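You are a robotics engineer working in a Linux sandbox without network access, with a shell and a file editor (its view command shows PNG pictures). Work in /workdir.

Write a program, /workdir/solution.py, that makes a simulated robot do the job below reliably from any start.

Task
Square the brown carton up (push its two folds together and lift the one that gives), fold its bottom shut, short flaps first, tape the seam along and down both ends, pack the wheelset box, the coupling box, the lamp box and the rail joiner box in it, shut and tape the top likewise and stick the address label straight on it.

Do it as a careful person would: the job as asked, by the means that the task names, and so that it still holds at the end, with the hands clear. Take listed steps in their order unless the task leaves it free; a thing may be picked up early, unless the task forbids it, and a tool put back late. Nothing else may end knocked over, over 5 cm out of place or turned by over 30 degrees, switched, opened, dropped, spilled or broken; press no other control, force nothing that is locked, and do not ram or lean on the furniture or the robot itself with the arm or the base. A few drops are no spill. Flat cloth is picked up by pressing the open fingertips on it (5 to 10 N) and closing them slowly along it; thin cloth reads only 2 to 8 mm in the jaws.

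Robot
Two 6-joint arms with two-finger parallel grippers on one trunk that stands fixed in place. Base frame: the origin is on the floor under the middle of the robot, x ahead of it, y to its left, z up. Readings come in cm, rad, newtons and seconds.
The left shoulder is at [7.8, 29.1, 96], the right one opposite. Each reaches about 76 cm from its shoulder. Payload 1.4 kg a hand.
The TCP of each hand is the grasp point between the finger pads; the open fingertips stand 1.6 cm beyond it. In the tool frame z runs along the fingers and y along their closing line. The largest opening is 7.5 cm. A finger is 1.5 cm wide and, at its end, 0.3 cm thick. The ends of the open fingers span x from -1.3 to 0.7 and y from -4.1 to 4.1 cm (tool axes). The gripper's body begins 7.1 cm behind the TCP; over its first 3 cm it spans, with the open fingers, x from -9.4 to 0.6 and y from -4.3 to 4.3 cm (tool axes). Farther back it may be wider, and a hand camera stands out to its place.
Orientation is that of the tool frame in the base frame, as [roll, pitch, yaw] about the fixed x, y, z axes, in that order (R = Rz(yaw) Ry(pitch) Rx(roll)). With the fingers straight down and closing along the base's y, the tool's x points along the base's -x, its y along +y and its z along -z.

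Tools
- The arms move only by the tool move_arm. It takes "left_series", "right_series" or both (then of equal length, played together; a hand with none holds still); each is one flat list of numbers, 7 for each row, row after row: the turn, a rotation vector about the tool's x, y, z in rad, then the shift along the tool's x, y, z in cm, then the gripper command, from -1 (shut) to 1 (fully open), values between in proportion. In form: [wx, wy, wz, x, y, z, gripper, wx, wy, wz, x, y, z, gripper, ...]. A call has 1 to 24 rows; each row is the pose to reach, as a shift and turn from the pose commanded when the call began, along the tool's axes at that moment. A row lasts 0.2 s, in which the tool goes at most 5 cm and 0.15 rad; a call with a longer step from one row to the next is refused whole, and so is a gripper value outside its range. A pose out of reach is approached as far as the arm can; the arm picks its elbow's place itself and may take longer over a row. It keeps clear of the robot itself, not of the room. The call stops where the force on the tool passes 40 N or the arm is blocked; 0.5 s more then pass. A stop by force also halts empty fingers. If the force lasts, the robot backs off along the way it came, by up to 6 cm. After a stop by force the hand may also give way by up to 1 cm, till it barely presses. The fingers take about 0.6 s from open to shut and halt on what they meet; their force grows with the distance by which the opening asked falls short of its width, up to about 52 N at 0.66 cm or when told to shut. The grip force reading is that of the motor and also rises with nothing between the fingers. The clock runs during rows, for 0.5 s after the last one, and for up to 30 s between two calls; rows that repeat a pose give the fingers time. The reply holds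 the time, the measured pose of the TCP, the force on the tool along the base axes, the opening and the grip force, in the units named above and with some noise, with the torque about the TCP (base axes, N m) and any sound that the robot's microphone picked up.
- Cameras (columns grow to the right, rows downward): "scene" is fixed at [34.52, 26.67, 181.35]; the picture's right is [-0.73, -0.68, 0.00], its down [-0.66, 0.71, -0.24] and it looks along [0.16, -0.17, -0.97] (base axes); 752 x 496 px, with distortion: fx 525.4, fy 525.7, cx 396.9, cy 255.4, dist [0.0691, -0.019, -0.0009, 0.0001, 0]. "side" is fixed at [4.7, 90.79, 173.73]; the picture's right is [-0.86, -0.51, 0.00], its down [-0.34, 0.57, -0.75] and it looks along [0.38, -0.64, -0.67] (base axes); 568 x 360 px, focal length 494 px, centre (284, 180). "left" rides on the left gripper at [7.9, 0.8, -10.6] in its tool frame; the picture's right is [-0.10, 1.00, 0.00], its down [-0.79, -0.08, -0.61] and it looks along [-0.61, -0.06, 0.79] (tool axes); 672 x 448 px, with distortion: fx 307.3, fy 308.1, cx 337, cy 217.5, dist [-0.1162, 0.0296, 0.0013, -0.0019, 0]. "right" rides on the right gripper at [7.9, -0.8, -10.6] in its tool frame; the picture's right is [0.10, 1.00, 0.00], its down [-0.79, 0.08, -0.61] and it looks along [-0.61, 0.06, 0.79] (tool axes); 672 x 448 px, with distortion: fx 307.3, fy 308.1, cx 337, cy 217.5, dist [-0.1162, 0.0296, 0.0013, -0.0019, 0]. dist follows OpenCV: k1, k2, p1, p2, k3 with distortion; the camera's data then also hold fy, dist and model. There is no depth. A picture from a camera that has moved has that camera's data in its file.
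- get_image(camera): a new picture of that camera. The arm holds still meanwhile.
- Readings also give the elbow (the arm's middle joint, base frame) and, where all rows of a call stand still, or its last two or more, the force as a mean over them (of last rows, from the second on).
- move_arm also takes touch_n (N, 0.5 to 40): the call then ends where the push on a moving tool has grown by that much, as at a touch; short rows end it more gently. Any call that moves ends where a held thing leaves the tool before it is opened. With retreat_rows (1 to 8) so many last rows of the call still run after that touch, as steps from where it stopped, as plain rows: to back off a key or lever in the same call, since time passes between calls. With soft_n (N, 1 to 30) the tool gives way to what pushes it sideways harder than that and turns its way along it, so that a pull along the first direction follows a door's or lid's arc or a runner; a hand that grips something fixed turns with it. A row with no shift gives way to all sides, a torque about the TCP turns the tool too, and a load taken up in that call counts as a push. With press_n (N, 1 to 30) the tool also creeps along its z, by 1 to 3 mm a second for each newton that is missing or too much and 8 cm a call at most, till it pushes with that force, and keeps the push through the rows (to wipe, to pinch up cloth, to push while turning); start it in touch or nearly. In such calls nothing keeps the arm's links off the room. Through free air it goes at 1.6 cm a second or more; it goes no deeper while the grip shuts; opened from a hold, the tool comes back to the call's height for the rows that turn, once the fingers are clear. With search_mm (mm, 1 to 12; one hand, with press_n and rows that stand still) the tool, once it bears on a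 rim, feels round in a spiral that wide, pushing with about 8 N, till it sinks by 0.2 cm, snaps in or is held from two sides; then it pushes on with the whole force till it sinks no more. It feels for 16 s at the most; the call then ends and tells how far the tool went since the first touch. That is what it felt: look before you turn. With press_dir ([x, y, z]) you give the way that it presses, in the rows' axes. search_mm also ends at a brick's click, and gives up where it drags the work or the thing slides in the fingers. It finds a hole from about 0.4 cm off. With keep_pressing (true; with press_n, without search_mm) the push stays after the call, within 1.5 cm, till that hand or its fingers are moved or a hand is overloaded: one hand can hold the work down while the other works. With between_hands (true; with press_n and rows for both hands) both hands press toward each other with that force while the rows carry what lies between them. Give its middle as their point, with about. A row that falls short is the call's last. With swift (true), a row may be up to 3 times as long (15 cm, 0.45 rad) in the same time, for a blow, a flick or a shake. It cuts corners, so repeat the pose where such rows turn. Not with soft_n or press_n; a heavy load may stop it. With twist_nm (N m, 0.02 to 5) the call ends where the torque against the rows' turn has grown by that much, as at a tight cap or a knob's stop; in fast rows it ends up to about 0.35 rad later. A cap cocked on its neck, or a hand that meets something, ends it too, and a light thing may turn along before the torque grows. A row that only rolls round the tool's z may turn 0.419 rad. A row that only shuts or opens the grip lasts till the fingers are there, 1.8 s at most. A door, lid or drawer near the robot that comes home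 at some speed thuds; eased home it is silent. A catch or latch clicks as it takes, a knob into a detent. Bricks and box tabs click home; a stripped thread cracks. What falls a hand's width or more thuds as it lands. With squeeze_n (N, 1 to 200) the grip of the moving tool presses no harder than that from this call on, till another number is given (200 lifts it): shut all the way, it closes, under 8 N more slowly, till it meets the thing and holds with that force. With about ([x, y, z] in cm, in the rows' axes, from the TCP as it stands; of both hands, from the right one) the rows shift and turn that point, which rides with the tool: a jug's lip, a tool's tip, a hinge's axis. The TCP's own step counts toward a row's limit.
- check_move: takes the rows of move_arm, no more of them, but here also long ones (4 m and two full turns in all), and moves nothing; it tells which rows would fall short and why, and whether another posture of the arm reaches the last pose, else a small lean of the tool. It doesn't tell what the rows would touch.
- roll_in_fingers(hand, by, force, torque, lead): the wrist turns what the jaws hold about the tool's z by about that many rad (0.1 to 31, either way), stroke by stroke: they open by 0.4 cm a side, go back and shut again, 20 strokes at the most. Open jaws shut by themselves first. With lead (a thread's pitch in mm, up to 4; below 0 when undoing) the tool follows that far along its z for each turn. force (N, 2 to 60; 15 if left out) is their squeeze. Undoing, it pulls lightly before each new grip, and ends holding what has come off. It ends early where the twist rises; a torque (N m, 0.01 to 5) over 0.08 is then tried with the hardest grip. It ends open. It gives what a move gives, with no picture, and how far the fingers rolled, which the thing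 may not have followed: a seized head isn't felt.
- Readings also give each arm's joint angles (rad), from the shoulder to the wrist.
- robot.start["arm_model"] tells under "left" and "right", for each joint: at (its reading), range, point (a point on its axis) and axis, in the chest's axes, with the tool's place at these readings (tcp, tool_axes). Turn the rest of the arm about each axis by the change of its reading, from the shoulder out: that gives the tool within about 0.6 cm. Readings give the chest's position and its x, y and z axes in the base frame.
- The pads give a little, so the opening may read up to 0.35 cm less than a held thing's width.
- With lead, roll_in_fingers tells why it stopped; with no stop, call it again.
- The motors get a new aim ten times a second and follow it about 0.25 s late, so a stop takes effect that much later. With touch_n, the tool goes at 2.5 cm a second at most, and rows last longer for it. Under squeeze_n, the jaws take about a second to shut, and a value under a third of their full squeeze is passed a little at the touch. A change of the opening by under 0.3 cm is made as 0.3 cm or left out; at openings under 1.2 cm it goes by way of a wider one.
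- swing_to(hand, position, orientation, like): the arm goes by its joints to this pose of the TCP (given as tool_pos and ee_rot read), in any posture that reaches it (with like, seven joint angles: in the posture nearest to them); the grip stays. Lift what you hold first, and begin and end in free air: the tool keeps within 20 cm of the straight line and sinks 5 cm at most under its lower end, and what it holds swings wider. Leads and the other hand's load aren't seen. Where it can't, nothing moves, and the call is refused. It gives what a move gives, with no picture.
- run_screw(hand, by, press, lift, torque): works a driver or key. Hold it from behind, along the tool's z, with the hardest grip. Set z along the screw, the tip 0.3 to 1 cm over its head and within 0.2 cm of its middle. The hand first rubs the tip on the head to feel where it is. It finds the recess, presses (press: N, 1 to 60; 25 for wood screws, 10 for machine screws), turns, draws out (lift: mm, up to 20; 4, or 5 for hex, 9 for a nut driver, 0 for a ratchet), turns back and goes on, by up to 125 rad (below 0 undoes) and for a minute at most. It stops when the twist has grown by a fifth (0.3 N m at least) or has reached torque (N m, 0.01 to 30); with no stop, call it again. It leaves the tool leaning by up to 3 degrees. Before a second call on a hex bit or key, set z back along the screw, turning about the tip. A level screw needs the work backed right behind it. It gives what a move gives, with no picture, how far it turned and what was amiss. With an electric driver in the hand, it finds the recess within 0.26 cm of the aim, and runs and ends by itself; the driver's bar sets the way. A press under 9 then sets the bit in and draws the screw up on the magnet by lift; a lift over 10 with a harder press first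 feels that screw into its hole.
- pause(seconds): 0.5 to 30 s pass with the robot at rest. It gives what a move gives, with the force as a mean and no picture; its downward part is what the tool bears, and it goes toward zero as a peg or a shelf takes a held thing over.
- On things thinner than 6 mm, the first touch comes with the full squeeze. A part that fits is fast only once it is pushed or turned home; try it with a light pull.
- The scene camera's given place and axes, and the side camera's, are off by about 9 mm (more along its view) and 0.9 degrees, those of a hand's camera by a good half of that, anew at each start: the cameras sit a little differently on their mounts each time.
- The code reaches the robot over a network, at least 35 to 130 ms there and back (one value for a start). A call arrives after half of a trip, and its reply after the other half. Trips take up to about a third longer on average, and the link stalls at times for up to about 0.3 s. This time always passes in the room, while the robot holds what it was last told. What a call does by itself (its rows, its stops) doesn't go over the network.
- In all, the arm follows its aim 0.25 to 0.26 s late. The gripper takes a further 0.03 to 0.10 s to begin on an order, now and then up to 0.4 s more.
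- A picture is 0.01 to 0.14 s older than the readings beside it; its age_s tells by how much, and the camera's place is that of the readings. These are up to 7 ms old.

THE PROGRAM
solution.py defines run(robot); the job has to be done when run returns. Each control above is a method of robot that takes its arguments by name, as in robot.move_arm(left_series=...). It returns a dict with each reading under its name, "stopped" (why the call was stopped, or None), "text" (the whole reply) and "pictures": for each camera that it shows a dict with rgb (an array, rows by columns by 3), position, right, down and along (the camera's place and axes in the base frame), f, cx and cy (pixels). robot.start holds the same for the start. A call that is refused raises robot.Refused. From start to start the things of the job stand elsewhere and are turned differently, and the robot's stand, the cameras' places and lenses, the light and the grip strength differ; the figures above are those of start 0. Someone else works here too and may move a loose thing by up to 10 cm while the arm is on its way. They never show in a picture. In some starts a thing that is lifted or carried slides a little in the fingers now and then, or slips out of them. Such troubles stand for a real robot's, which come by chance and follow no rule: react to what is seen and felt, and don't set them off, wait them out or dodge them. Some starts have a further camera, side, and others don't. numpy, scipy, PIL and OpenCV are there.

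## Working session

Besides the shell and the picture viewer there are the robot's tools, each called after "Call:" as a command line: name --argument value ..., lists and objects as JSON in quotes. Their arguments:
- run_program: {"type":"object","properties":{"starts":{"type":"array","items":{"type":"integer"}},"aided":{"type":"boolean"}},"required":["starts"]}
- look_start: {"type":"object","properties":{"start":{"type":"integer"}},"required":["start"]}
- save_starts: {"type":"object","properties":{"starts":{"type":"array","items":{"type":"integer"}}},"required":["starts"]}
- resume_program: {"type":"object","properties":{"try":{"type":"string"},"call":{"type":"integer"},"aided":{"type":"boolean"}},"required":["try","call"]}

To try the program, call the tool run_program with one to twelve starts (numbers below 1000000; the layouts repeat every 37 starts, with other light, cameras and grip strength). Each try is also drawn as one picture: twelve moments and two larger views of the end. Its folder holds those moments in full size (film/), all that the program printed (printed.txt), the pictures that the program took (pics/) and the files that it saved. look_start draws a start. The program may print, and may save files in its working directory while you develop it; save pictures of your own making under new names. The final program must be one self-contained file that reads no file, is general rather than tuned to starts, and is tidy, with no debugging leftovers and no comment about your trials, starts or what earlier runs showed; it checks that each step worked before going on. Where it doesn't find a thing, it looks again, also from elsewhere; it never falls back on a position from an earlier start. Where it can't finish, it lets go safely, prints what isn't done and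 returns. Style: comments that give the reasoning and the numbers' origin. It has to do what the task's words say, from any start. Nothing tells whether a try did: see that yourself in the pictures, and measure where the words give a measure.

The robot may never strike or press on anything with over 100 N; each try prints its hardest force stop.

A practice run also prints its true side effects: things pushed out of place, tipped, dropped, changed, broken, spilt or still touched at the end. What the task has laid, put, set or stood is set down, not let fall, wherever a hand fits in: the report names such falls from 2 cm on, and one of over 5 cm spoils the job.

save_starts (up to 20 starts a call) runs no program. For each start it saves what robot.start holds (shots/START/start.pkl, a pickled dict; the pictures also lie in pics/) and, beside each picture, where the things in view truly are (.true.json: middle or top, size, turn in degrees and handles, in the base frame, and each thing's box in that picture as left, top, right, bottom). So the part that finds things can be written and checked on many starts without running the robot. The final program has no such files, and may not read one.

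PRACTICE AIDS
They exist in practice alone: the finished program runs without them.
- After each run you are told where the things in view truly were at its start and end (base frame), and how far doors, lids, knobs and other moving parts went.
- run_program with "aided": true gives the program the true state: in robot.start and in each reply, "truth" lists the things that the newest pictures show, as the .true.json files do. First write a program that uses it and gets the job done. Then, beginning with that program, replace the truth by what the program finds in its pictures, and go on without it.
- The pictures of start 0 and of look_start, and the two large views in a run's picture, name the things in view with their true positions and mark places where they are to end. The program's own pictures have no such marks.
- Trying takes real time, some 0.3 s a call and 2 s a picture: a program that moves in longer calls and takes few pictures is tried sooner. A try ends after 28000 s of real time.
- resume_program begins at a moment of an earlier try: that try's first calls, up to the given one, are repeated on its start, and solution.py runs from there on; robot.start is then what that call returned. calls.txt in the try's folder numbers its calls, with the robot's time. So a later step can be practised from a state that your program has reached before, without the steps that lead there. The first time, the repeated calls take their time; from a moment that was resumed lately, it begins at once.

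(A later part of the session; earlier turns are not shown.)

```bash
cd /workdir; sed -n 401,760p src/f_job.py
```

```text
        self.note("flat carton", target)
        self.search("flat carton")

    def square(self):
        if self.carton is None:
            self.open_flat()
        self.lean_over()
        self.see_carton("shear")
        if abs(self.carton.shear) > 12:
            raise Snag("the carton doesn't stay square")

    def open_flat(self):
        """The right fingertip has to bear on its fold at the height of the crease, about a
        centimetre above where it bears on the bench; only then do the two layers part.
        Lower, the carton is lifted shut; higher, the fingertip slips over it."""
        height = 0.95
        for _ in range(8):
            if self.places["flat carton"].differs(self.flat_spot(), 2, 4):
                self.drag_flat(self.flat_spot())
            change = self.raise_wall(height)
            if not change:
                return
            height += change
            self.search("flat carton")
        raise Snag("the flat carton doesn't open")

    def raise_wall(self, height):
        """Pushes the folds together and lifts the right one till its wall is upright; the
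        left fingertip stands on the bench as a stop. If the carton stays flat, it gives how
        much higher the next try should be."""
        rig, left, right = self.rig, self.left, self.right
        stop_pose = rz(15) @ ry(-12) @ aim(-90, 24, 90)
        low_pose = rz(-12) @ ry(-14) @ rx(30) @ aim(0, 0)
        wall = 2 * HALF_X

        def beside(flat, up=2.2):
            return {left: Goal(flat.at(0.3, HALF_Y + 1.5, up), flat.R @ stop_pose, gap=0),
                    right: Goal(flat.at(0.3, -HALF_Y - wall - 1.5, up), flat.R @ low_pose, gap=0)}

        def squeeze(*stations):
            """Lifts and pushes; gives how far apart the folds then are."""
            rig.move({left: [Goal(stop, left.goal.R, -0.6 * force * along - 6 * Z) for _, force in stations],
                      right: [Goal(start + up * Z, flat.R @ low_pose, force * along) for up, force in stations]},
                     step=0.5)
            return length(right.tip - left.tip)

        def arc(angle, high_pose):
            # The creases push back with 8 N at first and 4 N at last. Only a harder push,
            # aimed toward the other fold, keeps the lower wall on the bench.
            push = rx(-0.7 * angle) @ Y * np.interp(angle, (35, 70), (12, 7))
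            return Goal(start - 0.5 * Z + (along * (1 - cos(angle)) + Z * sin(angle)) * wall,
                        flat.R @ blend(low_pose, high_pose, (angle - 20) / 60), flat.R @ push)

        def let_go(change):
            rig.move({hand: [Goal(hand.tip - hand.goal.R[:, 2], hand.goal.R), goal]
                      for hand, goal in beside(flat, 4).items()})
            return change

        flat = self.reach_for("flat carton", beside, "scene")
        along = flat.R @ Y
        rig.move({hand: [goal._replace(push=-4 * Z)] for hand, goal in beside(flat, 0.2).items()}, step=0.5)
        rig.go(left, Goal(left.tip, left.goal.R, -6 * Z))
        rig.settle(right, Goal(right.tip + height * Z, right.goal.R), within=0.07)
        rig.shift(right, 3.6 * along, step=0.5)
        stop, start = left.tip, right.tip
        flat_length = squeeze((1, 4), (2.5, 4))
        # The creases give at 10 to 16 N.
        if flat_length < 2 * HALF_Y + wall - 1.5 or squeeze((2.5, 10), (2.5, 19)) < flat_length - 2.5:
            return let_go(-0.2)
        squeeze((2.5, 12))
        high_pose = rig.choose(right, [rz(5) @ ry(-a) @ rx(b) @ aim(0, 0) for a, b in ((32, 32), (38, 37), (44, 42))],
                               lambda pose: [arc(a, pose) for a in (50, 90)], without=("flat carton",))
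        rig.go(right, arc(20, high_pose), arc(35, high_pose), step=1)
        # With the wall raised by 35 degrees, the folds are 1.6 cm closer than when flat;
        # the harder push adds 0.5 cm to that in the readings.
        closer = flat_length - length(right.tip - left.tip)
        if not 1.1 < closer < 3.5:
            rig.go(right, arc(15, high_pose), Goal(start, flat.R @ low_pose, along * 2), step=1)
            return let_go(0.16 if closer < 2 else -0.12)
        # The stop has to make way for the left wall. Friction on the bench takes over.
        bear = flat.R @ vec(0, 2, -11)
        rig.go(right, *[arc(a, high_pose) for a in range(45, 80, 10)], arc(82, high_pose)._replace(push=bear), step=1.2)
        rig.go(left, Goal(stop + 0.5 * Z + along, left.goal.R), Goal(stop + 3 * Z + 4 * along, left.goal.R))
        rig.go(right, arc(90, high_pose)._replace(push=bear), step=1.2)
        del rig.obstacles["flat carton"]
        self.note_carton(Carton(Place(start + along * (wall + HALF_Y + 0.3) - flat.R @ X * 0.3, flat.yaw), True, False))
        return 0

    def lean_over(self):
        """The creases spring back by about 50 degrees. So the carton is leant 45 degrees
        past square by a fingertip on its upper wall, and kept so while they creep."""
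        rig, left, right = self.rig, self.left, self.right
        place, begin = self.carton.place, int(90 + self.carton.shear)
        pose = place.R @ ry(-25) @ aim(-90, 20, 90)
        # The creases of the lower wall lie one card up, and the fingertip two more above that.
        pivot = vec(*place.at(0, -2 - HALF_X * sin(self.carton.shear), 0)[:2], BENCH + 2 * CARD)

        def on_top(angle, radius):
            return Goal(pivot + place.R @ vec(0, -cos(angle), sin(angle)) * radius, pose, gap=0)

        top = on_top(begin, 2 * HALF_X)
        rig.travel({left: top._replace(p=top.p + 3 * Z)})
        pivot += (0.3 - rig.feel({left: top._replace(p=top.p + 0.3 * Z, push=-5 * Z)})) * Z
        if length(right.tip - place.p) < 20:
            rig.shift(right, 1.5 * Z - place.R @ Y * 3)
        rig.go(left, *[on_top(a, 13.9) for a in range(begin, 125, 10)], on_top(130, 14.1), on_top(136, 14.1), step=1.2)
        rig.pause(10)
        rig.go(left, *[on_top(a, 14.3) for a in (130, 120, 110, 100, 88)], on_top(88, 18), step=1.2)
        self.note_carton(self.carton._replace(shear=0))

    # -- Turning --------------------------------------------------------------------------

    def tumble(self, grip, radius, after):
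        """A quarter turn, near side up. The carton is pinched between two fingertips on its
        end walls, at grip (x and z), off its centre of mass toward the side that is to come
        up. Lifted by radius, it swings round under its own weight; it is set down as after.
        """
        after = after.grounded()
        end = Place(after.place.at(grip[1], 0, -grip[0]), after.place.yaw)
        # Swinging, the far side reaches out by the radius, which must stay short of the card.
        # The hands sag by 0.4 cm, and the carton creeps down in the pinch by up to 1 cm.
        high = Place(vec(min(end.p[0] - 2, 61 - radius), end.p[1], BENCH + radius + 2.2), end.yaw)

        def path(place):
            start = Place(place.at(grip[0], 0, grip[1]), place.yaw)
            return [start, Place(start.p + (high.p - start.p) * (0.4, 0.15, 0.5), start.yaw), high,
                    Place(end.p + end.R @ vec(-1.5, 0, 1.2), end.yaw), Place(end.p + 0.1 * Z, end.yaw)]

        # 4 N hold the carton's 1 N with room to spare, and still let it swing.
        self.attitudes = [after, self.carton._replace(place=after.place).grounded()]
        self.carry(path, 4)
        self.note_carton(after)
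        self.see_carton()
        if self.carton.lying != after.lying:
            raise Snag("the carton has swung back")

    def bring(self, spot, distance=3, angle=8):
        """Slides the carton to a spot, unless it is about there."""
        target = self.carton._replace(place=spot).grounded()
        if self.carton.place.differs(target.place, distance, angle):
            self.carry(lambda place: [place, target.place], 6)
            self.note_carton(target)
            self.see_carton(*() if target.foot_shut else ["shear"])

    def carry(self, path, force):
        """Pinches the end walls and takes the line between the fingertips along a path,
        which is a function of the carton's place."""
        rig = self.rig

        def touch(hand, style, axis, half, force=0):
            azimuth, tilt = style
            R = aim(axis.yaw / 2 - hand.side * azimuth, tilt, 90 * hand.side)
            # The corner on the camera's side is the one that touches.
            return Goal(axis.at(0, hand.side * half, 0) - 0.7 * R[:, 0], R, axis.R @ Y * -hand.side * force, 0)

        styles = {hand: rig.choose(hand, [(first - less, tilt) for tilt in (70, 62, 54) for less in (0, 8, 16)],
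                                   lambda style: [touch(hand, style, axis, half) for axis in path(self.carton.place)
                                                  for half in (END, END + 3)], without=("carton",))
                  for hand, first in ((self.left, 65), (self.right, 72))}

        def pinch(axis, half, force=0):
            return {hand: touch(hand, style, axis, half, force) for hand, style in styles.items()}

        def follow(stations):
            rig.move({hand: [goals[hand] for goals in stations] for hand in styles}, step=1)

        axes = path(self.approach(lambda place: pinch(path(place)[0], END + 3)))
        half = END - rig.feel(pinch(axes[0], END, force), before=0.9, beyond=1.3, stride=0.3)
        follow([pinch(axis, half, force) for axis in axes[1:3]])
        if axes[3:]:
            rig.pause(2)   # for the swing to die down
            follow([pinch(axis, half, force) for axis in axes[3:]])
        follow([pinch(axes[-1], half + away) for away in (1, 3.5)])

    def work_spot(self, least_y=14, from_board=16.5):
        return Place(vec(np.clip(self.front + 10, 45, 48), max(least_y, self.board_edge + from_board), 0), WORK_YAW)

    def standing_spot(self):
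        """Where the carton is stood up; the right wrist can't follow it round to the working yaw."""
        return Place(self.work_spot(from_board=13.5).p - X, -6)

    def packing_spot(self):
        """Farther left, to leave room for handing the boxes over."""
        return self.work_spot(25, 28)._replace(yaw=-16)

    def stand_up(self):
        """The open tube would shear in a pinch, so each hand grips a short flap. The wrists
        pitch through only half the turn; then they take a new grip, one after the other."""
        if not self.carton.lying:
            return
        rig = self.rig

        def on_flap(hand, start, spot, grip, turned, up=0.7, out=0, gap=None):
            """A grip is how far across the flap it is, and the tilt it would have at no turn."""
            across, tilt = grip
            middle = start.p + (spot.p - start.p) * min(turned / 45, 1)
            middle[2] = BENCH + OPEN * sin(turned) + (MID_X + CARD / 2) * cos(turned) + up
            R = rz(start.yaw + (spot.yaw - start.yaw) * turned / 90) @ ry(turned)
            return Goal(middle + R @ vec(2.6 - OPEN - out, hand.side * MID_Y, across), R @ aim(0, tilt), gap=gap)

        def easiest(spot, grips, stations):
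            """The best grip for each hand, and the ease of the one that is worse off."""
            def goals(hand, grip):
                return [on_flap(hand, self.carton.place, spot, grip, *station) for station in stations]

            best = {hand: rig.choose(hand, grips, partial(goals, hand), without=("carton",)) for hand in rig.hands}
            return best, min(rig.ease(hand, goals(hand, grip), without=("carton",)) for hand, grip in best.items())

        # Low on the flap at first, for the fingers' slanted backs to clear the upper flap.
        def first_grips(spot):
            return easiest(spot, [(-4.8, tilt) for tilt in (72, 68, 65, 62)], ((0, 0, 3.5), (0, 0), (45,)))

        def second_grips(spot):
            return easiest(spot, [(across, tilt) for across in (1, -2) for tilt in range(108, 145, 5)],
                           ((45,), (90,), (90, 0.2, 3)))

        spot = self.standing_spot()
        spots = [Place(spot.p + X * x, spot.yaw + yaw) for x in (1, -1) for yaw in (-6, 0, 6)]
        spot = max(spots, key=lambda spot: min(second_grips(spot)[1], 0.7))
        if first_grips(spot)[1] < 0.15:
            self.bring(self.lying_spot(), 0)
        if self.carton.shear < -6:
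            self.square()
        first, second = first_grips(spot)[0], second_grips(spot)[0]
        start = self.approach(lambda place: {
            hand: on_flap(hand, place, spot, grip, 0, 8, 4.5, 4.5) for hand, grip in first.items()})

        def together(grips, *stations, **options):
            rig.move({hand: [on_flap(hand, start, spot, grip, *station) for station in stations]
                      for hand, grip in grips.items()}, **options)

        together(first, (0, 0, 3.5), (0, 0))
        for hand in rig.hands:
            self.grip_card(hand)
        self.attitudes = [self.carton._replace(place=spot, lying=lying).grounded() for lying in (True, False)]
        together(first, *[(turned,) for turned in (0, 15, 30, 45)], step=1.2)
        for hand, grip in second.items():
            rig.grip(hand, 2)
            together({hand: grip}, (45,))
            self.grip_card(hand)
        together(second, (60,), (75,), (90,), (90, 0.2), step=1.2)
        self.note_carton(self.carton._replace(place=spot, lying=False))
        together(second, (90, 0.2, 0, 3), (90, 0.2, 0, 3))
        rig.move({hand: [Goal(hand.goal.p - 6 * hand.goal.R[:, 2], hand.goal.R)] for hand in rig.hands})
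        self.see_carton("shear")
        if self.carton.lying:
            raise Snag("the carton has fallen back")

    def grip_card(self, hand):
        self.rig.grip(hand, 0, squeeze_n=200)
        if hand.width < 0.12:
            raise Snag("the fingers missed the flap")

    def turn_over(self):
        """Two more quarter turns. The open flaps draw the centre of mass 1.1 cm their way."""
        spot = self.packing_spot()
        spot.p[1] = min(spot.p[1], 26)   # farther left, the hand would come down on the gun
        if not self.carton.foot_shut:
            self.tumble((-4, -1.1), np.hypot(OPEN - 1.1, MID_X + 4), Carton(spot, True, True))
        if self.carton.lying:
            self.tumble((-3.4, 0), np.hypot(SHUT + 3.4, MID_X), Carton(spot, False, True))

    # -- Folding --------------------------------------------------------------------------

    def fold_short_flaps(self):
        """A push on one flap would slide the light carton, so each is first creased while
        the other hand backs the opposite wall. They spring back by two fifths of their
        deepest fold, so both are then pushed as far into the carton as they go."""
        for hand in self.rig.hands:
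            if getattr(self.carton, hand.name) < 30:
                self.push_short_flaps([hand], 84)
        self.push_short_flaps(self.rig.hands, 134)
        if min(self.carton.left, self.carton.right) < 62:
            raise Snag("a short flap stands up again")

    def push_short_flaps(self, pushers, deepest):
        if self.carton.foot_shut:
            self.bring(self.work_spot())
        else:
            self.bring(self.standing_spot(), 4, 16)   # sliding may shear the open tube
        rig = self.rig
        begin = {hand: getattr(self.carton, hand.name) for hand in pushers}
        fingers = hand_points(0)
        fingers = fingers[fingers[:, 2] > -8] + 0.3 * X

        def on_flap(hand, style, place, angle, force=5.5, off=0):
            if hand in pushers:
                # A crease yields at about 30 N cm, 27 degrees from where it rests.
                angle, radius = max(angle, begin[hand]), np.interp(angle, (40, 60), (5, 5.6))
                force = min(force, 0.2 * (angle - begin[hand]))
            else:
                angle, radius, force = 0, -1.5, min(force, 0.2 * angle) * cos(angle)
            azimuth, roll, x = style
            R = aim(-hand.side * azimuth, np.interp(angle, (60, 134), (60, 34)), hand.side * roll)
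            inward = -hand.side * Y
            outward, normal = inward * sin(angle) + Z * cos(angle), Z * sin(angle) - inward * cos(angle)
            points = fingers @ R.T
            stands_off = -(points @ normal)[points @ outward + radius < FLAP].min()
            tip = (vec(x, hand.side * MID_Y, SHORT_HINGE) + outward * radius
                   + normal * (stands_off + CARD / 2 + off) + 0.3 * R[:, 0])
            return Goal(place.at(*tip), place.R @ R, place.R @ -normal * force, 0)

        # Only these slants keep the hand between the long flaps and off the end wall.
        styles = {hand: rig.choose(hand, [(54, 50, 0), (50, 45, 0.3), (46, 48, 0.2)],
                                   lambda style: [on_flap(hand, style, self.carton.place, a, off=off)
                                                  for a, off in ((0, 3), (70, 3), (90, 0), (deepest, 0))],
                                   without=("carton",))
                  for hand in rig.hands}
        place = self.approach(lambda place: {hand: on_flap(hand, styles[hand], place, 0, off=3) for hand in rig.hands})

        def fold(stations, step):
            rig.move({hand: [on_flap(hand, styles[hand], place, *station) for station in stations]
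                      for hand in rig.hands}, step=step)

        self.note_carton(self.carton._replace(**{hand.name: 0.58 * deepest for hand in pushers}))
        fold([(a,) for a in (0, *range(14, deepest + 1, 10))], 0.7)
        rig.pause(2)
        fold([(share * deepest, force) for share, force in ((0.9, 4), (0.78, 2), (0.67, 1), (0.56, 0))]
             + [(0.52 * deepest, 0, 2), (35, 0, 4)], 1.5)
        self.see_carton("shear", "left", "right")

    def fold_long_flaps(self):
        """Creases the long flaps, the far one first, so that they lean well in."""
        if min(self.carton.left, self.carton.right) < 62:
            self.fold_short_flaps()
        self.bring(self.work_spot())
        for name, side in (("far", 1), ("near", -1)):
            if getattr(self.carton, name) < 28:
                self.roll_flap(name, side)
                self.see_carton("near", "far")
            if getattr(self.carton, name) < 28:
                raise Snag(f"the {name} flap stands up again")

    def roll_flap(self, name, side):
        """Takes a long flap by its right corner and rolls it in about its crease. A push
        would slide the light carton; a twist doesn't. The short flaps' edges would jam the
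        first long flap, so the left hand keeps them down till that flap lies over them."""
        rig, left, right = self.rig, self.left, self.right
        begin = getattr(self.carton, name)

        def corner(place, tilt, angle, out=0, force=0, gap=None):
            R = ry(-side * angle)
            tip = vec(side * MID_X, 0, LONG_HINGE) + R @ vec(0, -8 - out, 5.2)
            return Goal(place.at(*tip), place.R @ R @ aim(90, tilt), -force * Z, gap)

        def bar(place, style, back=0):
            # Leaning, the fingers' slanted backs lie level across the gap, on both short flaps.
            # High up, the wrist has to tilt forward.
            lean, azimuth, x = style
            R = place.R @ ry(-lean - 2.5 * max(back - 6, 0)) @ aim(azimuth - 90, 41, 180)
            return Goal(place.at(x, -5.4, SHORT_HINGE - 0.4) + back * (0.8 * Z + 0.3 * place.R @ Y), R, gap=0)

        def roll(*angles):
            """The crease's 35 N cm would tip the carton, if the hand didn't bear down."""
            rig.go(right, *[corner(place, tilt, max(a, begin), force=5) for a in angles], step=0.7)

        def ease_in(angle):
            # A free flap bends the wrist by 4 degrees; a jammed one pries the fingers apart.
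            roll(angle)
            if length(rotvec(right.R.T @ right.goal.R)) > np.radians(7) or right.width > 0.42:
```

```bash
cd /workdir; sed -n 761,1080p src/f_job.py
```

```text
                rig.go(right, corner(place, tilt, begin), step=0.8)
                raise Snag("the flap is jammed")

        tilt = rig.choose(right, (78, 70, 62), lambda tilt: [
            corner(self.carton.place, tilt, a, out, gap=4.5) for a, out in ((0, 6), (45, 6), (80, 0))],
            without=("carton",))
        style = rig.choose(left, ((8, 8, 0.5), (16, 4, 0.5), (24, 0, 1.5)), lambda style: [
            bar(self.carton.place, style, back) for back in (0, 6, 14)], without=("carton",))
        first = side > 0

        def ready(place):
            goals = {right: corner(place, tilt, begin, out=6, gap=4.5)}
            return {left: bar(place, style, 12), **goals} if first else goals

        place = self.approach(ready)
        if first:
            rig.go(left, bar(place, style, 5))
            rig.go(left, bar(place, style)._replace(push=-4 * Z), step=0.7)
        rig.go(right, corner(place, tilt, begin))
        self.grip_card(right)
        roll(begin)
        ease_in(16)
        ease_in(32)
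        if first:
            rig.go(left, *[bar(place, style, back) for back in (2, 6, 14)])
        self.note_carton(self.carton._replace(**{name: 42}))
        roll(45, 58, 70, 82)
        rig.go(right, *[corner(place, tilt, a, force=force) for a, force in ((68, 3), (56, 1), (45, 0))], step=1.2)
        rig.grip(right, 2.5)
        rig.shift(right, place.R @ Y * -6)

    # -- Taping ---------------------------------------------------------------------------

    def tape(self):
        """One hand holds the gun, so the other can't both keep the two flaps down and stay
        out of its way. It keeps them down from the right while their left half is taped;
        then it only has to steady the carton for the whole strip."""
        self.fold_long_flaps()
        self.take_gun()
        if min(self.carton.near, self.carton.far) < 80:
            self.tack()
        self.lay_strip()
        self.lay_gun_down()
        self.see_carton()

    def roller(self, y, z, lean, push=(0, 0)):
        """The roller at y and z in the seam's plane. Lean is how far the gun's handle is
        ahead of it; the push is along y and z."""
        place = self.carton.place
        return Goal(place.at(0, y, z), place.R @ rx(-lean) @ aim(0, 90), place.R @ vec(0, *push))

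    def stroke(self, *stations, step=0.5):
        """Rolls through the stations; gives how often tape was heard coming off the roll."""
        before = self.rig.heard["rip"]
        self.rig.go(self.left, *[self.roller(*station) for station in stations], step=step)
        return self.rig.heard["rip"] - before

    def tack(self):
        rig, left, right = self.rig, self.left, self.right
        top = SHUT + ROLLER_RADIUS

        def astride(place, tilt, angle, force=0, up=0):
            # Each finger's lower corner stays on its flap 5.6 cm from the crease.
            R = place.R @ aim(90, tilt)
            x = MID_X - 5.6 * sin(angle) + CARD / 2 * cos(angle)
            z = LONG_HINGE + 5.6 * cos(angle) + CARD / 2 * sin(angle) + up
            return Goal(place.at(0, -5, z) - 0.7 * R[:, 0], R, -force * Z, min(2 * x, WIDE))

        tilt = rig.choose(right, (56, 64), lambda tilt: [
            astride(self.carton.place, tilt, a, up=up) for a, up in ((40, 4), (90, 0))], without=("carton",))
        place = self.approach(lambda place: {right: astride(place, tilt, 40, up=4)})
        rig.go(right, *[astride(place, tilt, a, force) for a, force in (
            (40, 0), (50, 3), (60, 7), (70, 10), (80, 12), (90, 14))], step=0.6)
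        # Under this load the carton may sway on its open flaps, and the tape only takes
        # within 1.4 cm of the seam.
        self.note_carton(self.carton._replace(near=90, far=90, left=90, right=90).mended(self.look()))
        rig.travel({left: self.roller(3, top + 3.5, 38)})
        top -= rig.feel({left: self.roller(2.5, top, 38, (0, -8))}, before=1.2, stride=0.5)
        rips = self.stroke((9.6, top, 38, (1, -8))) + self.down_left_end(top)
        rig.shift(right, NOTHING, 4 * Z - place.R @ Y * 3, step=1)
        if rips < 3:
            raise Snag("the tape didn't take")

    def down_left_end(self, top):
        """Lifts off at the left edge (rolling over it, the roller would drop), starts again
        right under it, rolls 4 cm down and leans the blade onto the wall to cut."""
        wall, high = END + ROLLER_RADIUS, top - 1.9
        self.stroke((10.4, top + 0.5, 45), (wall + 1.5, top + 0.4, 55), (wall + 1.8, high, 58), step=0.8)
        wall -= self.rig.feel({self.left: self.roller(wall, high, 58, (-6, 0))}, before=0.8)
        rips = self.stroke((wall, high - 4.2, 58, (-6, -1)))
        cuts = self.rig.heard["snap"]
        for lean in (33, 22):
            if self.rig.heard["snap"] == cuts:
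                self.stroke((wall + 0.2, high - 4.2, lean, (-4, 0)))
        self.stroke((wall + 4, high - 3, 30), (wall + 8, top + 4, 20), step=2)
        if self.rig.heard["snap"] == cuts:
            raise Snag("the tape wasn't cut")
        return rips

    def lay_strip(self):
        rig, left, right = self.rig, self.left, self.right
        top, wall = SHUT + ROLLER_RADIUS, -END - ROLLER_RADIUS

        def steady(place, azimuth, up=0, force=0):
            return Goal(place.at(5, -6, SHUT + 0.65 + up), place.R @ aim(azimuth, 75, -10), -force * Z, 0)

        azimuth = rig.choose(right, (117, 112, 107), lambda azimuth: [
            steady(self.carton.place, azimuth, up) for up in (0, 3)], without=("carton",))
        self.note_carton(self.carton.mended(self.look()))
        place = self.approach(lambda place: {right: steady(place, azimuth, 3)})
        rig.feel({right: steady(place, azimuth, force=13)})
        self.note_carton(self.carton.mended(self.look()))
        rig.travel({left: self.roller(wall - 2, top + 1, 15)})   # leaning, the roll clears the right arm
        self.stroke((wall - 2, 3, 12), (wall - 2.2, 0, 0), step=1.5)
        wall += rig.feel({left: self.roller(wall, 0, 0, (6, 0))}, before=1.2, beyond=2.5, stride=0.6)
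        right_end = self.stroke((wall, 4.2, 0, (6, 0)))
        # Still pushing, the roller climbs over the edge and springs onto the top.
        self.stroke((wall + 0.7, 5, 0, (4, 0)), (wall + 0.7, 5.8, 0, (4, 0)), (wall + 2.3, top + 0.2, 0, (2, 0)))
        seam = self.stroke((wall + 3.1, top, 3, (1, -4)), (wall + 4.1, top, 8, (1, -8)), (-4, top, 15, (1, -8)),
                           (2, top, 25, (1, -8)))
        top = place.local(left.p)[2]
        seam += self.stroke((6, top, 30, (1, -8)), (9.6, top, 38, (1, -8)))
        left_end = self.down_left_end(top)
        rig.shift(right, NOTHING, 4 * Z, step=1)
        self.note_carton(self.carton._replace(taped=True))
        # The roll is heard every 2 to 4 cm of tape that sticks.
        if min(right_end, left_end) < 1 or seam < 4:
            raise Snag("the tape didn't take everywhere")

    # -- Packing --------------------------------------------------------------------------

    def pack(self, name):
        """Only the right arm reaches the board, and only the left one down into the carton:
        the box is handed over by way of the bench. The boxes go side by side on the floor,
        since a pile would be in the short flaps' way."""
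        end, row = ((1, 1), (-1, 1), (1, -1), (-1, -1))[list(BOXES).index(name)]
        self.put_boxes_down()
        if name in self.lost:
            self.search(name)
        self.lost.add(name)
        if not self.is_packed(name):
            self.bring(self.packing_spot())
            if self.left_grasp(name, self.places[name], end)[1] < 0.4:
                self.hand_over(name, end)
            self.put_in(name, end, row)
            self.search(name)
            self.see_carton()
            if not self.is_packed(name):
                raise Snag(f"the {name} is not in the carton")
        del self.rig.obstacles[name]

    def is_packed(self, name):
        return self.ground(self.places[name].p) == BENCH + 2 * CARD

    def from_above(self, name, place, end, lean, up=0, tilt=0):
        """The left hand on a box that lies along the x of place. Only leaning, with its
        camera raised toward the carton's end, does the hand fit between the flaps."""
        long, wide, high = self.sizes[name]
        return Goal(place.at(end * min(1.4, long / 2 - 1.6), 0, high - 1) + up * Z,
                    place.R @ rx(-tilt) @ ry(-end * lean) @ aim(0, 0, 90 + 90 * end), gap=wide + 2.6)

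    def left_grasp(self, name, place, end):
        """How the left hand best takes a box, as a function of the height above it, and
        how easy that is."""
        def ease(grasp):
            return self.rig.ease(self.left, [grasp(0), grasp(4.5)], without=(name, "board"))

        grasps = [partial(self.from_above, name, place._replace(yaw=place.yaw + about), end, lean)
                  for lean in (PACKING_LEAN, 8) for about in (0, 180)]
        grasp = max(grasps, key=lambda grasp: min(ease(grasp), 0.6))
        return grasp, ease(grasp)

    def right_grasp(self, name, place, style, up=0):
        """The right hand on a box from behind: tilt, turn against the box, place along it."""
        tilt, skew, x = style
        _, wide, high = self.sizes[name]
        return Goal(place.at(x, 0, high - 1.3) + up * Z, aim(place.yaw + skew, tilt),
                    gap=WIDE if skew else wide + 2.8)

    def grasp_box(self, hand, name, goal):
        rig, box = self.rig, self.places[name]
        rig.go(hand, goal, step=1.2)
        rig.grip(hand, 0, squeeze_n=18)
        if abs(hand.width - self.sizes[name][1]) > 0.6:
            rig.grip(hand, goal.gap)
            rig.shift(hand, 6 * Z)
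            raise Snag(f"the fingers missed the {name}")
        del rig.obstacles[name]
        # Its refuge is over the bench to the left of the carton, where it hides nothing.
        hand.take(name, [(*(box.at(x, 0, 1.6) - goal.p) @ goal.R, 2) for x in (-2, 0, 2)],
                  Goal(vec(self.front + 8, self.carton.place.p[1] + 24 * hand.side, 92), aim(0, 15)))
        hand.source = goal._replace(gap=0), box
        rig.shift(hand, 4.5 * Z)

    def set_box_down(self, hand, goal, place, play):
        name = hand.holds
        self.rig.feel({hand: goal._replace(push=-2 * Z, gap=0)}, before=0.8, stride=0.4)
        hand.let_go()
        self.note(name, place)
        self.rig.grip(hand, self.sizes[name][1] + play)

    def put_boxes_down(self):
        """Takes a box that a snag has left in a hand back to where it came from."""
        for hand in self.rig.hands:
            if hand.holds in BOXES:
                goal, place = hand.source
                self.rig.travel({hand: goal._replace(p=goal.p + 3.5 * Z)})
                self.set_box_down(hand, goal, place, 2)
                self.rig.shift(hand, 4.5 * Z)

    def hand_over(self, name, end):
        rig, right = self.rig, self.right
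        long = self.sizes[name][0]
        spots = [Place(vec(self.front + x, max(self.board_edge + 5.5, y), BENCH), yaw)
                 for y in (3, 0, -3) for x in (5, 7, 3) for yaw in (40, 25, 55, 70)]
        spot = rig.choose(self.left, spots, lambda spot: [
            self.from_above(name, spot, end, PACKING_LEAN, up) for up in (0, 4.5)])

        def at_spot(style, up=0):
            tilt, _, x = style   # the fingers turn a box their way as they shut
            return self.right_grasp(name, spot, (tilt, 0, x), up)

        def easiest(place):
            place = place._replace(yaw=fold_angle(place.yaw - 20, 180) + 20)
            styles = [(tilt, skew, x) for skew in (0, 15, -15, 28) for x in (0, 1.3 - long / 2)
                      for tilt in (20, 28, 35, 42, 48)]
            return place, rig.choose(right, styles, lambda style: [
                goal for up in (0, 4.5) for goal in (self.right_grasp(name, place, style, up), at_spot(style, up))],
                without=(name, "board"))

        box, style = easiest(self.reach_for(
            name, lambda place: {right: self.right_grasp(name, *easiest(place), 4.5)}, "right"))
        self.grasp_box(right, name, self.right_grasp(name, box, style))
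        rig.travel({right: at_spot(style, 3.5)._replace(gap=0)})
        self.set_box_down(right, at_spot(style), spot, 2)
        rig.shift(right, 4.5 * Z)
        self.search(name)

    def put_in(self, name, end, row):
        rig, hand = self.rig, self.left
        box = self.reach_for(name, lambda place: {hand: self.left_grasp(name, place, end)[0](4.5)}, "left")
        self.grasp_box(hand, name, self.left_grasp(name, box, end)[0](0))
        offset = min(1.4, self.sizes[name][0] / 2 - 1.6)

        def slot(place, x):
            return Place(place.at(x, end * (6.2 - offset), 2 * CARD - SHUT), place.yaw + 90)

        # High up, the wrist has to tilt forward. The tips go out to their row once the hand's
        # body is between the walls; there, only these tilts keep both it and the motor on the
        # back of the wrist off the flaps.
        x, tilt = (3.1, 17) if row > 0 else (-2.2, 1)
        stations = (1.5, 18, 18), (1.3, 11, 12), (0.8, 6, 6), (x, 3, tilt), (x, 0.1 + 0.03 * tilt, tilt)

        def way_in(place):
            return [self.from_above(name, slot(place, x), end, PACKING_LEAN, up, tilt)._replace(gap=None)
                    for x, up, tilt in stations]

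        place = self.approach(lambda place: {hand: way_in(place)[0]})
        *way, floor = way_in(place)
        self.way_out, self.places[name] = way[::-1], slot(place, x)
        rig.go(hand, *way[1:], step=1.2)
        self.set_box_down(hand, floor, slot(place, x), 1.2)
        rig.go(hand, *self.way_out, step=2)
        self.way_out = []

    # -- The label ------------------------------------------------------------------------

    def stick_label(self):
        """The right hand draws the label off its feeder and holds it over the near flap. It
        would stay on that hand's finger, so the left one presses it on before it is let go."""
        rig, left, right = self.rig, self.left, self.right
        held = 1.6 - LABEL[0] / 2   # the fingertips reach 1.6 cm over its end

        def at_end(label, tilt, back=0, up=0, gap=None):
            return Goal(label.at(held - back, 0, up), aim(label.yaw, tilt, -90), gap=gap)

        tilt = rig.choose(right, (78, 72, 66, 60), lambda tilt: [
            at_end(self.places["label"], tilt, back, gap=3) for back in (0, 4)], without=("label",))
        label = self.reach_for("label", lambda label: {right: at_end(label, tilt, 4, gap=3)}, "scene")
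        rig.go(right, at_end(label, tilt), step=1)
        rig.grip(right, 0, squeeze_n=200)
        rig.go(right, at_end(label, tilt, 3.5, 0.5), at_end(label, tilt, 4, 7), step=0.8)
        right.take("label", [(x, -z * 0.3, z, 1) for x in (-3.5, 3.5) for z in (0, 5, 9.5)], right.goal)

        def target(place):
            return Place(place.at(-2.9, 0, SHUT), place.yaw + 90)

        goal = target(self.approach(lambda place: {right: at_end(target(place), 76, up=5)}))
        rig.go(right, at_end(goal, 76, up=1), step=0.8)
        pose = self.carton.place.R @ aim(-20, 25)

        def dab(along, across, force=0, up=0):
            return Goal(goal.at(along, across, up + 0.3), pose, -force * Z, 0)

        rig.travel({left: dab(4, 0, up=3)})
        rig.feel({left: dab(4, 0, 8)})
        bare = self.left.goal.p[2] - dab(0, 0).p[2]
        rig.grip(right, 1)
        right.let_go()
        rig.go(right, at_end(goal, 76, 4, 0.9), at_end(goal, 76, 9, 4), step=0.6)
        rig.shift(left, NOTHING, 2 * Z)
        self.rest(right)
        for along in (4.4, 2.2, 0, -2.2, -4.4):
            rig.go(left, *[dab(along, across, force, bare + up) for across in (0, -2.5, 2.5)
                           for force, up in ((0, 1.5), (0, 0), (8, 0), (0, 0), (0, 1.5))], step=1)
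        rig.shift(left, 4 * Z)
        self.rest()


def run(robot):
    job = Job(robot)
    steps = job.steps()
    for done, (_, step) in enumerate(steps):
        try:
            job.attempt(step)
        except Snag as snag:
            job.give_up()
            print(f"Stopped, since {snag}. Not done: {'; '.join(name for name, _ in steps[done:])}.")
            return
    print("The carton is packed, taped and labelled.")
```

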